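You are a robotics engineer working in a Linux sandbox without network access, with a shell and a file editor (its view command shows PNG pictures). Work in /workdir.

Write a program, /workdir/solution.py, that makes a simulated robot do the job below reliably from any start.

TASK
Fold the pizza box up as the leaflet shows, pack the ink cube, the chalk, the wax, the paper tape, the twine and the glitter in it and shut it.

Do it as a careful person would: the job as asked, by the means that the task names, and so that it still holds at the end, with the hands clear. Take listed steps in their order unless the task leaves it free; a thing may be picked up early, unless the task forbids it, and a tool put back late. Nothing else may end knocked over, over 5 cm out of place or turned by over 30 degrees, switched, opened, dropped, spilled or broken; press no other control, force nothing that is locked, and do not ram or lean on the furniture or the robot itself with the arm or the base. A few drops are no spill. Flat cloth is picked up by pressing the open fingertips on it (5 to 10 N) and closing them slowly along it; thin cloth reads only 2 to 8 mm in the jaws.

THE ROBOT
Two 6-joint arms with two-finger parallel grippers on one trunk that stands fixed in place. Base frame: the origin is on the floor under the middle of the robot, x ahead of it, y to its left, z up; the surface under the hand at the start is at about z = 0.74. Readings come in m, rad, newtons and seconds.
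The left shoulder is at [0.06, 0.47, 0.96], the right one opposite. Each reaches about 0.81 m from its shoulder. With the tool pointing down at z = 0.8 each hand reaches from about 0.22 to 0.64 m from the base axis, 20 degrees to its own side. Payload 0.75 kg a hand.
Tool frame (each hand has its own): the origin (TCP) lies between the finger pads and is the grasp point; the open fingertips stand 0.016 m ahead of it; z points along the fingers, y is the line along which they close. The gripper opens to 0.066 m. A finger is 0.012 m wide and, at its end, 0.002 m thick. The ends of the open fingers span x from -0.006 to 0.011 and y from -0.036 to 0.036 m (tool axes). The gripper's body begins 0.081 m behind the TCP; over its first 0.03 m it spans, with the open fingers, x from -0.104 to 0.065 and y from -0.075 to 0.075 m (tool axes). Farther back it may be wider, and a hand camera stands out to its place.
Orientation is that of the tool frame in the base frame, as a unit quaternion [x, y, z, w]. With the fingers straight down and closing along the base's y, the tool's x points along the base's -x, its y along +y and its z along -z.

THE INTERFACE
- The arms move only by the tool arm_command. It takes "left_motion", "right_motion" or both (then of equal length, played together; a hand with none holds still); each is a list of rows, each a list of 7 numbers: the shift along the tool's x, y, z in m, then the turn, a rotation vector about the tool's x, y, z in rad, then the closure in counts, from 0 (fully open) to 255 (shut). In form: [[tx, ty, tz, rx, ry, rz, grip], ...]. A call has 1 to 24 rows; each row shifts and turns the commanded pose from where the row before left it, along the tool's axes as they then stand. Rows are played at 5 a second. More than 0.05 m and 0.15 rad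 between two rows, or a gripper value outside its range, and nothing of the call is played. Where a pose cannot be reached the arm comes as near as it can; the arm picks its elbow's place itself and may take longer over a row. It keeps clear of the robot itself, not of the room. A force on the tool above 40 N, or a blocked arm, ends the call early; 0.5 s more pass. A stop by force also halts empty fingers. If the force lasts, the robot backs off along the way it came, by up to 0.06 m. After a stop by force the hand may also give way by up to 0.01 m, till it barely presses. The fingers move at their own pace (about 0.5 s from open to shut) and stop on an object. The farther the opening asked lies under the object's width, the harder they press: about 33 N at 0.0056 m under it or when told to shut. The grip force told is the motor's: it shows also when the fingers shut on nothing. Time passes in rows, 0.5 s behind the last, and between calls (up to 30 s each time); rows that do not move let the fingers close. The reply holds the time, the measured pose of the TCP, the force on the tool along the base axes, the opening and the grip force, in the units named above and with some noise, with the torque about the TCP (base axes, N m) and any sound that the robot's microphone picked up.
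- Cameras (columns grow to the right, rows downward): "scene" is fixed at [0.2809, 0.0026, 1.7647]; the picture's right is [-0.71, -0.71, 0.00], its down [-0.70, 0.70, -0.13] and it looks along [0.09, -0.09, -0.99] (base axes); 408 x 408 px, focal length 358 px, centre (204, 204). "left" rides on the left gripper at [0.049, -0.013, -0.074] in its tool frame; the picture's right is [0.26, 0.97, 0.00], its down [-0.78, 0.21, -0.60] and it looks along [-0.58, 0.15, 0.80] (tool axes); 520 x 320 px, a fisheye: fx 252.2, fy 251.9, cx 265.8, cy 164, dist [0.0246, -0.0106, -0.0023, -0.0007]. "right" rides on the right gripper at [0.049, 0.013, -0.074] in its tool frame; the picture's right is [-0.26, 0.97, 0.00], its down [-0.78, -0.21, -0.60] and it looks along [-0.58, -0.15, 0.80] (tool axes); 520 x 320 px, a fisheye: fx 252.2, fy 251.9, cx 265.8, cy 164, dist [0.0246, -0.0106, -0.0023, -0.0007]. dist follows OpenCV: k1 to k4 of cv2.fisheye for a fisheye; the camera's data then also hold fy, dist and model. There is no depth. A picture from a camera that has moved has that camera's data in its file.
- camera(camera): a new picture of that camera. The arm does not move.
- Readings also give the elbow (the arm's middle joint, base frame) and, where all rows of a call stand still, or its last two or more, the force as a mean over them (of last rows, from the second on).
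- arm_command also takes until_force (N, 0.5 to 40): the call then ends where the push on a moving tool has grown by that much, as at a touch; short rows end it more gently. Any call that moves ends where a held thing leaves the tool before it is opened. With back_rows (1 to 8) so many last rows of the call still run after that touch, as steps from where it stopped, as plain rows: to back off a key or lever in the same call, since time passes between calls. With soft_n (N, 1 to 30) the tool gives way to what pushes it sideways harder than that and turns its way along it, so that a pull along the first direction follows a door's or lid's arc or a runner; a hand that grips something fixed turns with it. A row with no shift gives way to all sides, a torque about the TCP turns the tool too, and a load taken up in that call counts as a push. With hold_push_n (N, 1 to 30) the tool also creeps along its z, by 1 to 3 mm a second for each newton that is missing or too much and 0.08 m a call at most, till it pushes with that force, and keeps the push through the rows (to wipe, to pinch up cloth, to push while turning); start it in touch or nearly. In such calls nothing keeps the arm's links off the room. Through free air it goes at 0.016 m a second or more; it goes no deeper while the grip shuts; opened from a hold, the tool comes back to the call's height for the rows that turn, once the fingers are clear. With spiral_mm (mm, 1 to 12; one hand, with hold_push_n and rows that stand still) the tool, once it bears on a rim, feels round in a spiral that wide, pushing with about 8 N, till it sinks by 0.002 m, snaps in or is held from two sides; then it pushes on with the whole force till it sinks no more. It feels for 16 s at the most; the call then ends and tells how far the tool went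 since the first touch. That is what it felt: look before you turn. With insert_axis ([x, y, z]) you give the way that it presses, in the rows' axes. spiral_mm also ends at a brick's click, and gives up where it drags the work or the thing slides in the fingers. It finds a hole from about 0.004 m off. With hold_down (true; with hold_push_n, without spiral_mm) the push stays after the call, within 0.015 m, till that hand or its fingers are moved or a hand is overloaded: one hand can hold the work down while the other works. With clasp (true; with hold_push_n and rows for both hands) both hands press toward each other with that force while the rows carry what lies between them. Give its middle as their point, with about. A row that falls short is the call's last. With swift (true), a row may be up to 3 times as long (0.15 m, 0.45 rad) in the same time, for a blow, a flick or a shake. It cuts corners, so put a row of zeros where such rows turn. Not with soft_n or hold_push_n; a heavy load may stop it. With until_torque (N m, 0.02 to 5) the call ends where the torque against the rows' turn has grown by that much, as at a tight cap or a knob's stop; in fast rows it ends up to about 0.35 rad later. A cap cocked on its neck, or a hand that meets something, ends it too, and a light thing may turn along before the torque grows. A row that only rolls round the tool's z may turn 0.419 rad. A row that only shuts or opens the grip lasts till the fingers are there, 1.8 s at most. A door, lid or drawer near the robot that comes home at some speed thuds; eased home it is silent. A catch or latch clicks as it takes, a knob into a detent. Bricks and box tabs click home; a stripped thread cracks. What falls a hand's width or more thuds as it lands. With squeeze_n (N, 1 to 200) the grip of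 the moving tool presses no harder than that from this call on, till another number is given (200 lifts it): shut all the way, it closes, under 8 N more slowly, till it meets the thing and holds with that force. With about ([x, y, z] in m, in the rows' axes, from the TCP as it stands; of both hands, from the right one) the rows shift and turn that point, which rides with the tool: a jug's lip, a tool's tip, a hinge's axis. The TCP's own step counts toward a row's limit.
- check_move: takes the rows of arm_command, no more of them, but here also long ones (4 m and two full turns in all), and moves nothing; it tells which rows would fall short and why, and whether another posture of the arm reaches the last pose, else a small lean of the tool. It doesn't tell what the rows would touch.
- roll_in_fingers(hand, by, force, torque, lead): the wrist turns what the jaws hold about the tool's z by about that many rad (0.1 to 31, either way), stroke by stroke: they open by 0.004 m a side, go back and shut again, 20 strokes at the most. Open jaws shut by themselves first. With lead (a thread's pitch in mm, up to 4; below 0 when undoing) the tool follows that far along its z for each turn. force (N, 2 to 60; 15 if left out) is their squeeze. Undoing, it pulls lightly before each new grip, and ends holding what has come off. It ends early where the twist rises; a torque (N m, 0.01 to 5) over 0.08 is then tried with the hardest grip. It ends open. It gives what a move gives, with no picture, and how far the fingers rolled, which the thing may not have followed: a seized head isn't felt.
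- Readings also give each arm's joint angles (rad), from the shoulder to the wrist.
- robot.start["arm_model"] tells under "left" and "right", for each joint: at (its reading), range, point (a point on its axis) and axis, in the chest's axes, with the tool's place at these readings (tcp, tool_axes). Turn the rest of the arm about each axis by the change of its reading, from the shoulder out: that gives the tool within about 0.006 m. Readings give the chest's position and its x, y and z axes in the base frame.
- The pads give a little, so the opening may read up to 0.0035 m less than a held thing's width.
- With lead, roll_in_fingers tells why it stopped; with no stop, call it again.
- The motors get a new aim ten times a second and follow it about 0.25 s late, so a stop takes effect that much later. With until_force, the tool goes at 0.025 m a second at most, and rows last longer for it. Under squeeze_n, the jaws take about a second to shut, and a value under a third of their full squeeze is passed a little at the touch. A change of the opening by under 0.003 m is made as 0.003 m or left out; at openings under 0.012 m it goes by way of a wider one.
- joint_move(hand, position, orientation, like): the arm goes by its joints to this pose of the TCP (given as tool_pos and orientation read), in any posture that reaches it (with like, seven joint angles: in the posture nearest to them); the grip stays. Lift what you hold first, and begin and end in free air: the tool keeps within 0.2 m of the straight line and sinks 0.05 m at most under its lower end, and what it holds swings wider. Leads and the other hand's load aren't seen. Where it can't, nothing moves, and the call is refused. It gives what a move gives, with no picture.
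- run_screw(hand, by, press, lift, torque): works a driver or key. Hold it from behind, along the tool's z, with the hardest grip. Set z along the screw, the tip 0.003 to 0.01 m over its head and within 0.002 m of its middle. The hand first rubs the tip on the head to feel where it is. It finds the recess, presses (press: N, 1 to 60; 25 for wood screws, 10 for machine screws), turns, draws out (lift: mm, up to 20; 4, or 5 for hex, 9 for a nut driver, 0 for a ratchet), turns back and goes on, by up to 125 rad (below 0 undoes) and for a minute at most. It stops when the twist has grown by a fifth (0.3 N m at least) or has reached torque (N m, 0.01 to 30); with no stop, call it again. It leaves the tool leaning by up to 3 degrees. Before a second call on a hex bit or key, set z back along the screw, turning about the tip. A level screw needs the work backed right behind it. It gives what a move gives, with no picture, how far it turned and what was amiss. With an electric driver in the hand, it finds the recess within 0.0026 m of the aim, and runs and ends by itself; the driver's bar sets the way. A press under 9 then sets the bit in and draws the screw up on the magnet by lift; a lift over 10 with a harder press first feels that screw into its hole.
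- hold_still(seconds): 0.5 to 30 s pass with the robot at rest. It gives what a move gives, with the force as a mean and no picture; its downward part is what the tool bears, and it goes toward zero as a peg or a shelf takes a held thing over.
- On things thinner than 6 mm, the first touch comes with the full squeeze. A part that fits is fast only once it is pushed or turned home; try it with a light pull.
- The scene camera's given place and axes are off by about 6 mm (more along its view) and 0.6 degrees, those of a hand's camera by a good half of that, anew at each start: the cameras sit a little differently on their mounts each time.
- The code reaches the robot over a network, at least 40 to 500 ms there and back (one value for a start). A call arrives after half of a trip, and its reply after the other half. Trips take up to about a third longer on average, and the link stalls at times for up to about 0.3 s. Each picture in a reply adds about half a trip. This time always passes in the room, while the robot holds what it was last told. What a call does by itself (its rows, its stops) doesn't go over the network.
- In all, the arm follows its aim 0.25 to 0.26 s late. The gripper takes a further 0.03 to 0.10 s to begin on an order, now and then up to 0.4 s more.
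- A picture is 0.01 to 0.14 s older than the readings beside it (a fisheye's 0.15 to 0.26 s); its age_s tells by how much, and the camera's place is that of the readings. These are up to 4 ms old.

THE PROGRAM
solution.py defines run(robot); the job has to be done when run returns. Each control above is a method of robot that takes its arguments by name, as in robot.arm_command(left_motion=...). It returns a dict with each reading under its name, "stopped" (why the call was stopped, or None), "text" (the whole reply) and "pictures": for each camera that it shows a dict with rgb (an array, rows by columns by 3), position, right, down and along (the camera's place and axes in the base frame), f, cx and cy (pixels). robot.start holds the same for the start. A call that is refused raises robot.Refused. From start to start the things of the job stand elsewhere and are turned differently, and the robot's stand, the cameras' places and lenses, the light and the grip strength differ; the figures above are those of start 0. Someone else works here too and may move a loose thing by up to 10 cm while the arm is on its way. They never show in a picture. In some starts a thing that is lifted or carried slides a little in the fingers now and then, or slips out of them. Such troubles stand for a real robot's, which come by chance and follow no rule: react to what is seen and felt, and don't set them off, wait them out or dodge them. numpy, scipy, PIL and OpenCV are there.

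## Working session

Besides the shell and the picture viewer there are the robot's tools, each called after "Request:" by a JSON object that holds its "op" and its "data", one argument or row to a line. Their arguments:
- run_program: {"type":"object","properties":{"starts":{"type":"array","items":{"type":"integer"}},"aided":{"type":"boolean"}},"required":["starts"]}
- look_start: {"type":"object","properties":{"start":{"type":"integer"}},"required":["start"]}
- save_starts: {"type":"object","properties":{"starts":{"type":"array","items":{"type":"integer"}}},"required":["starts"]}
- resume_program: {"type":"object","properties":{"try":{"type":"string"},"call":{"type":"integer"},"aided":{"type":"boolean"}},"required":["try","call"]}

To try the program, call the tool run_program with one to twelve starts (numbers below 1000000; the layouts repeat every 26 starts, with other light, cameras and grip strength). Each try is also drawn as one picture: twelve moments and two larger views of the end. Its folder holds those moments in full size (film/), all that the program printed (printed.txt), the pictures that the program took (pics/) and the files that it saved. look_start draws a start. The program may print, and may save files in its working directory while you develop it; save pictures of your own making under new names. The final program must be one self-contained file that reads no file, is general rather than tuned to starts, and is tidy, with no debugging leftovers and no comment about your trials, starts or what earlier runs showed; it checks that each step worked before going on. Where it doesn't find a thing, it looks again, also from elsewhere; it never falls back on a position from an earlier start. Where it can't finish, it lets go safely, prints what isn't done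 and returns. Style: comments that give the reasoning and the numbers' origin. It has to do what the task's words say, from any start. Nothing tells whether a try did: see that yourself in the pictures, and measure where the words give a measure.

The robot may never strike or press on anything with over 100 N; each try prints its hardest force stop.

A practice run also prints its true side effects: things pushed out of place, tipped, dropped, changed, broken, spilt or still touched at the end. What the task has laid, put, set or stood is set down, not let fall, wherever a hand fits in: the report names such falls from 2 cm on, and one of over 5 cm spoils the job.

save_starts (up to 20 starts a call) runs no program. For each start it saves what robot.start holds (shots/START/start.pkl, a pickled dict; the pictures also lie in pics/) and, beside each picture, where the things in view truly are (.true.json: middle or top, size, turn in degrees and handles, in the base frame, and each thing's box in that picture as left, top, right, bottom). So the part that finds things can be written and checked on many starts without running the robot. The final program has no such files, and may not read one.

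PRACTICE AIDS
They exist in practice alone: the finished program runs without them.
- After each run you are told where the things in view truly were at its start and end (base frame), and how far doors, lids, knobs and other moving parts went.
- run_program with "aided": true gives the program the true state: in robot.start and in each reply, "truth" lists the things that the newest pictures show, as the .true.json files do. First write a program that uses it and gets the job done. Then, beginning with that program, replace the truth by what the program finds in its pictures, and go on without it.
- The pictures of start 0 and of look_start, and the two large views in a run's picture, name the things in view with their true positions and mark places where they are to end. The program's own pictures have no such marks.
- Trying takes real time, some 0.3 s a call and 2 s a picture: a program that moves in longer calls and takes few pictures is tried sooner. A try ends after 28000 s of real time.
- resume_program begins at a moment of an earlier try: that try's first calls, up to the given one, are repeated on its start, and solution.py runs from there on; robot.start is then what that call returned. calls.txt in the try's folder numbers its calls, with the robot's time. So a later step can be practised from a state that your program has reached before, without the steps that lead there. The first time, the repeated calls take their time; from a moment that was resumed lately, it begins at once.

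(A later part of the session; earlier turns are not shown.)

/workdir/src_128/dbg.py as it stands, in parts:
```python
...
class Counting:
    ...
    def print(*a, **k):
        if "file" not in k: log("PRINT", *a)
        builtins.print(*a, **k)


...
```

View /workdir/v/sheet_128a.png

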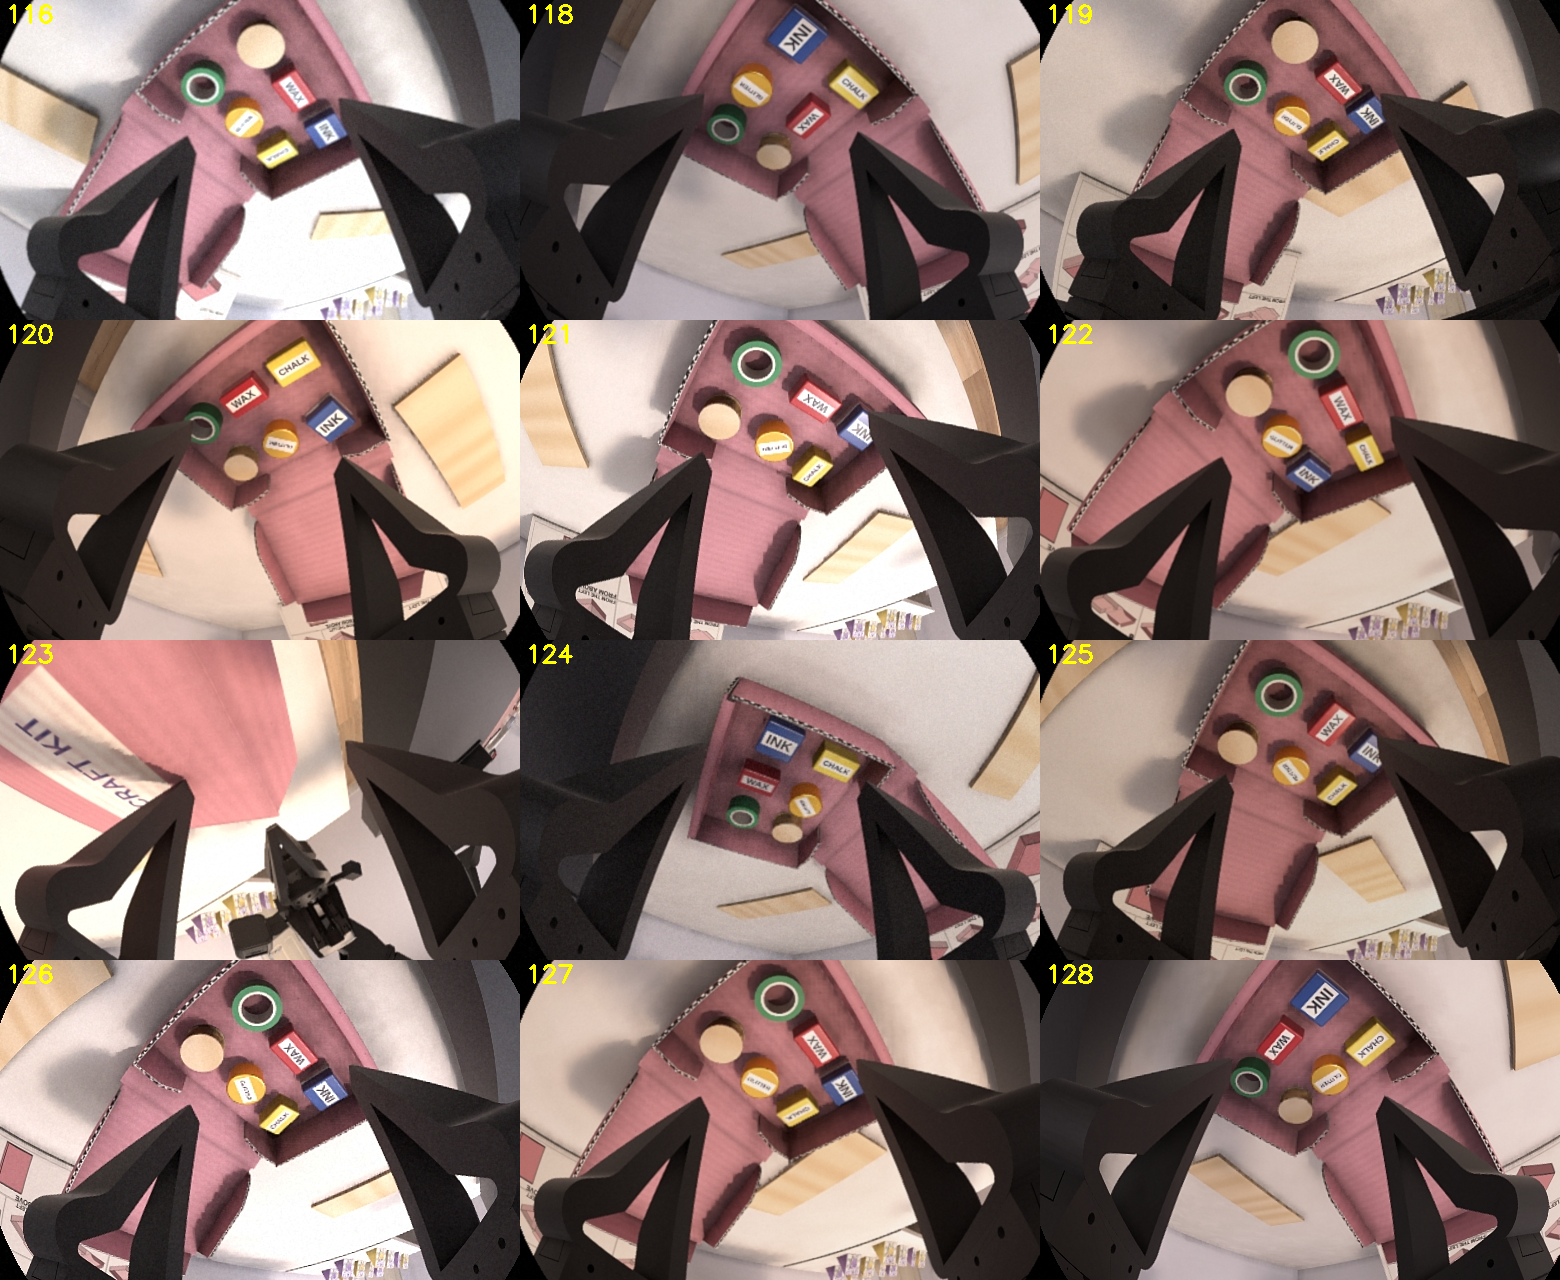

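View /workdir/v/sheet_128b.png

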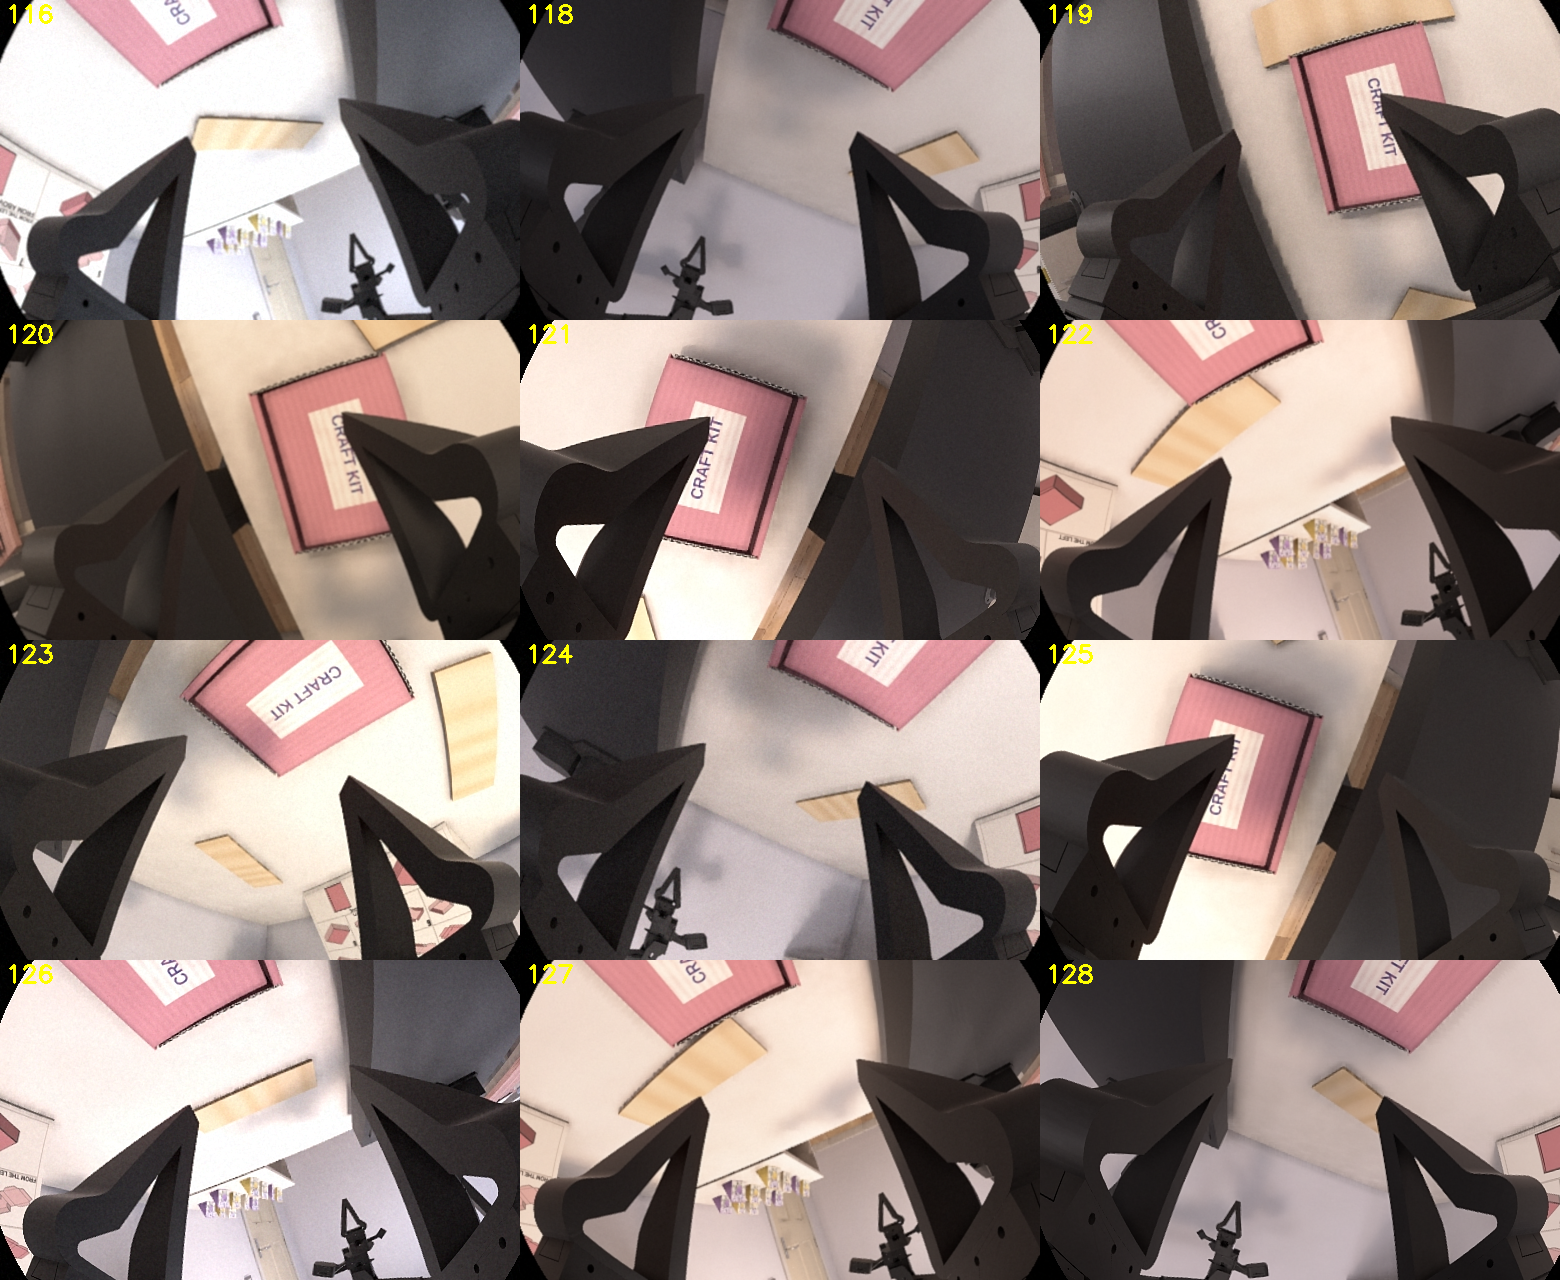

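```bash
cd /workdir; cat sheet.py; ls runs/128_start116 runs/128_start116/film; for d in runs/128_start*; do echo "== $d"; cat $d/printed.txt | tail -n 14; done
```

```text
import glob,cv2,numpy as np,sys
run=sys.argv[1]
A,B=[],[]
for d in sorted(glob.glob(f'runs/{run}_start*')):
    p=sorted(glob.glob(d+'/pics/*.png'),key=lambda f:int(f.split('/')[-1].split('_')[0]))
    k=max(i for i,f in enumerate(p) if 'scene' in f)
    for L,f in ((A,p[k-2]),(B,p[-1])):
        im=cv2.imread(f); im=cv2.resize(im,(520,320)); cv2.putText(im,d.split('start')[1],(5,22),0,0.8,(0,255,255),2); L.append(im)
for n,L in (('a',A),('b',B)):
    L+= [np.zeros_like(L[0])]*(-len(L)%3)
    cv2.imwrite(f'v/sheet_{run}{n}.png',np.vstack([np.hstack(L[i:i+3]) for i in range(0,len(L),3)]))
runs/128_start116:
calls.txt
film
film.png
pics
printed.txt
solution.py

runs/128_start116/film:
00_0s.png
01_57s.png
02_107s.png
03_206s.png
04_311s.png
05_432s.png
06_534s.png
07_646s.png
08_742s.png
09_946s.png
10_1145s.png
11_1346s.png
== runs/128_start116
The box is folded, packed and shut.
== runs/128_start118
The box is folded, packed and shut.
== runs/128_start119
The box is folded, packed and shut.
== runs/128_start120
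The box is folded, packed and shut.
== runs/128_start121
fold the right wing up: its edge slipped off the finger
pack the chalk: it is never where it was just seen
pack the chalk: it is never where it was just seen
The box is folded, packed and shut.
== runs/128_start122
The box is folded, packed and shut.
== runs/128_start123
roll the front wall over and lock it: not as it should be yet
The box is folded, packed and shut.
== runs/128_start124
The box is folded, packed and shut.
== runs/128_start125
pack the ink cube: stopped in row 5 (left hand): the held thing left the tool
The box is folded, packed and shut.
== runs/128_start126
fold the lid's flap up: not as it should be yet
The box is folded, packed and shut.
== runs/128_start127
The box is folded, packed and shut.
== runs/128_start128
raise the front wall: not as it should be yet
raise the front wall: not as it should be yet
The box is folded, packed and shut.
```

```bash
cd /workdir; python3 - <<'E'
import glob,cv2,numpy as np
p=sorted(glob.glob('runs/128_start123/pics/*.png'),key=lambda f:int(f.split('/')[-1].split('_')[0]))
L=[]
for f in p[-16:]:
    im=cv2.resize(cv2.imread(f),(390,240)); cv2.putText(im,f.split('/')[-1],(5,22),0,0.6,(0,255,255),2); L.append(im)
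cv2.imwrite('v/s123_tail.png',np.vstack([np.hstack(L[i:i+4]) for i in range(0,16,4)]))
L=[]
for d in sorted(glob.glob('runs/128_start*')):
    f=sorted(glob.glob(d+'/film/*.png'))
    im=cv2.imread(f[-1]); print(d,f[-1],im.shape)
    h,w=im.shape[:2]
    im=cv2.resize(im,(520,int(520*h/w))); cv2.putText(im,d.split('start')[1],(5,22),0,0.8,(0,255,255),2); L.append(im)
cv2.imwrite('v/end_128.png',np.vstack([np.hstack(L[i:i+3]) for i in range(0,12,3)]))
E
```

```text
runs/128_start116 runs/128_start116/film/11_1346s.png (400, 640, 3)
runs/128_start118 runs/128_start118/film/11_1448s.png (400, 640, 3)
runs/128_start119 runs/128_start119/film/11_1387s.png (400, 640, 3)
runs/128_start120 runs/128_start120/film/11_1421s.png (400, 640, 3)
runs/128_start121 runs/128_start121/film/11_1784s.png (400, 640, 3)
runs/128_start122 runs/128_start122/film/11_1371s.png (400, 640, 3)
runs/128_start123 runs/128_start123/film/11_1644s.png (400, 640, 3)
runs/128_start124 runs/128_start124/film/11_1503s.png (400, 640, 3)
runs/128_start125 runs/128_start125/film/11_1370s.png (400, 640, 3)
runs/128_start126 runs/128_start126/film/11_1636s.png (400, 640, 3)
runs/128_start127 runs/128_start127/film/11_1332s.png (400, 640, 3)
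runs/128_start128 runs/128_start128/film/11_1441s.png (400, 640, 3)
```

View /workdir/v/s123_tail.png

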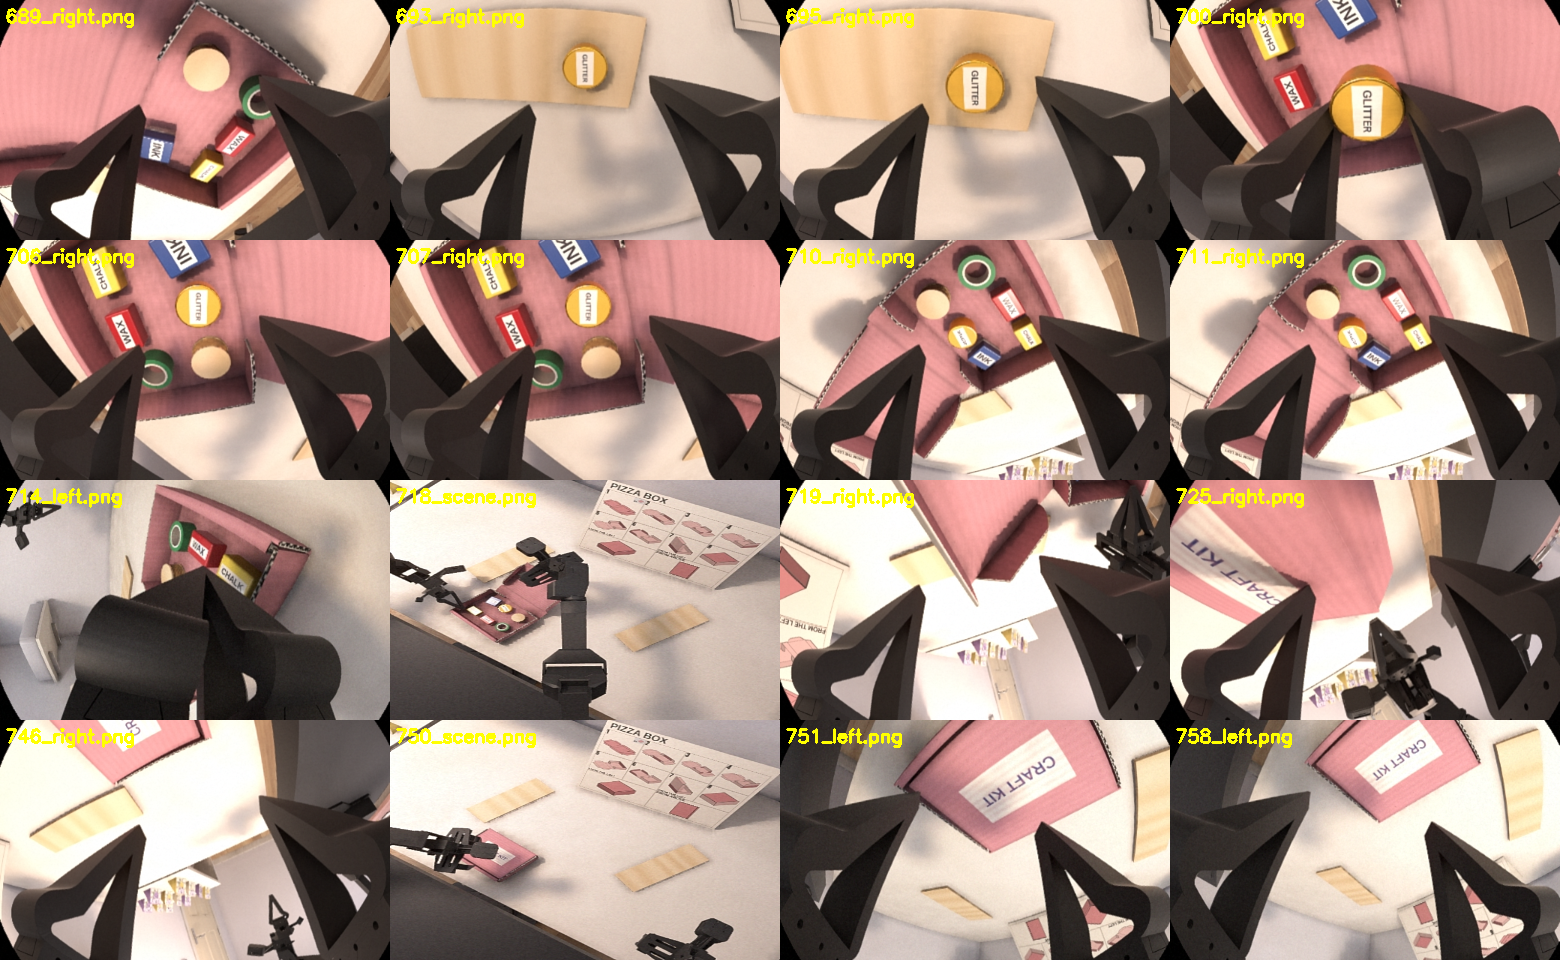

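View /workdir/v/end_128.png

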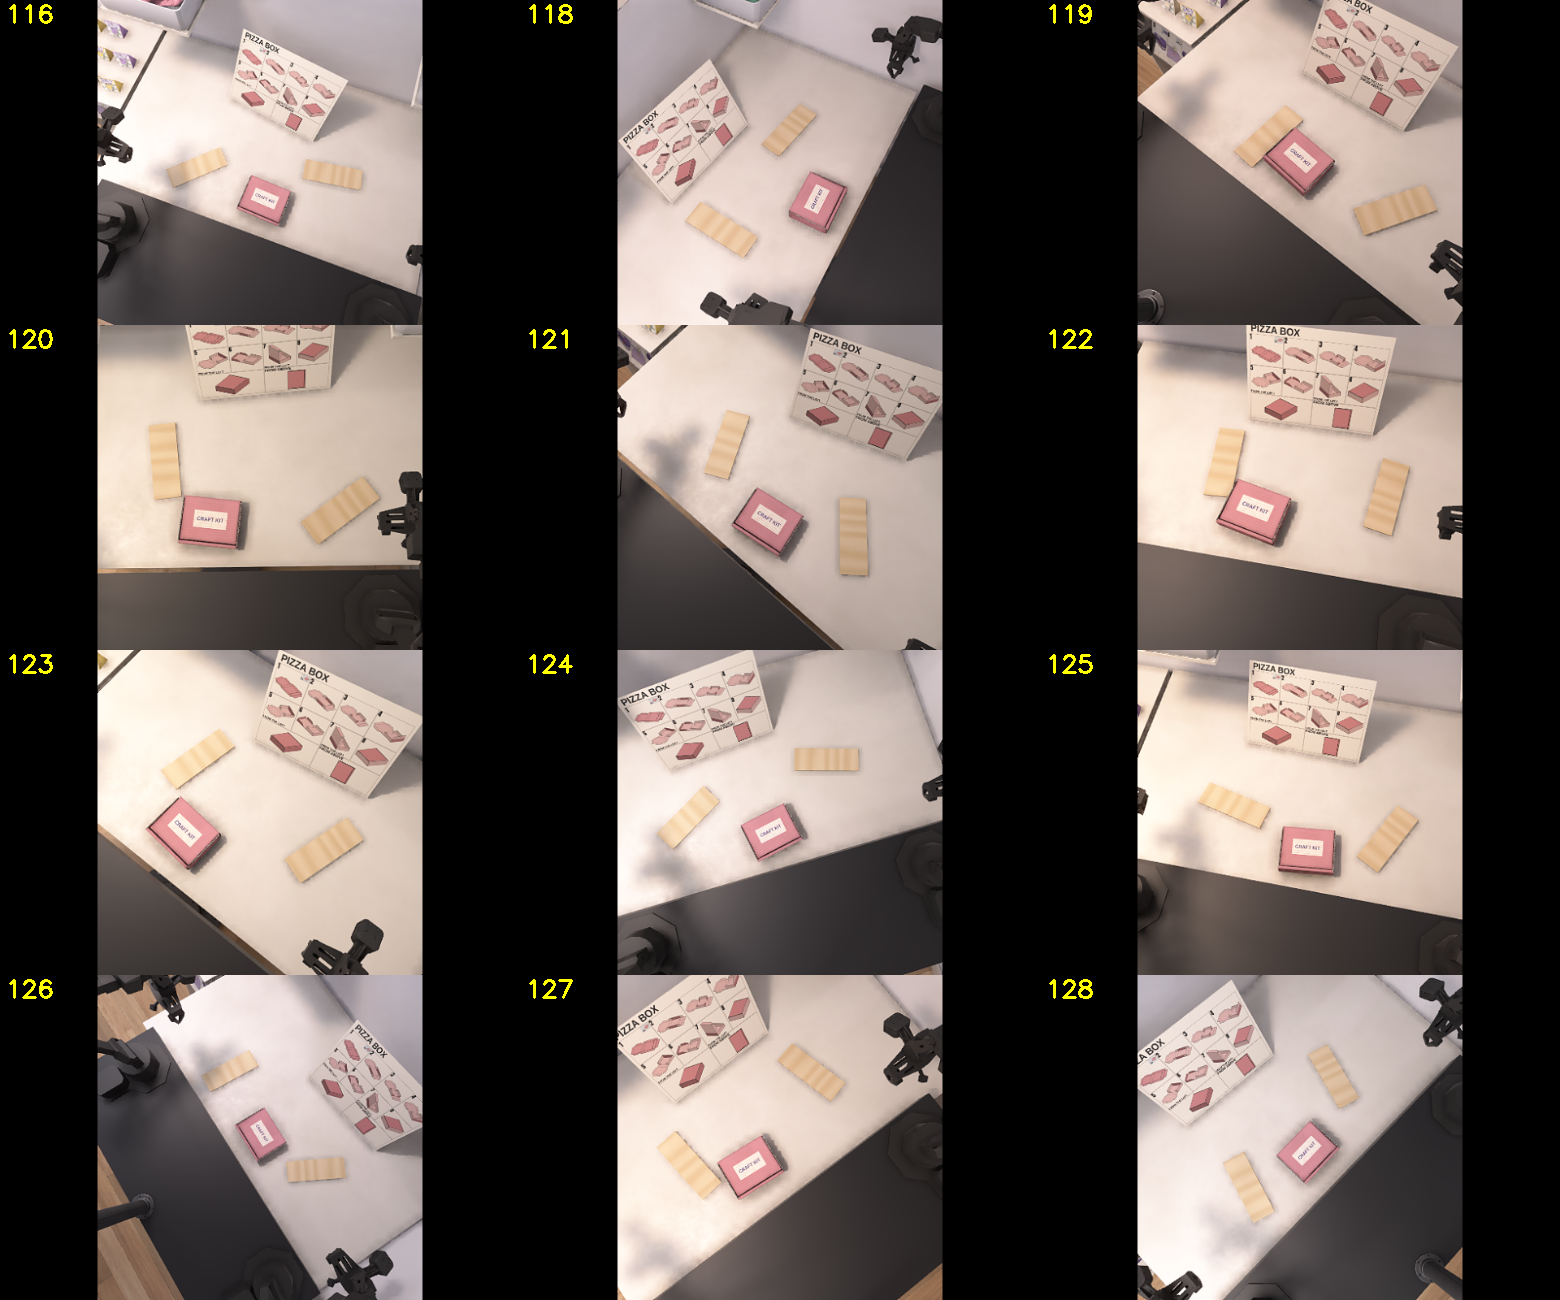

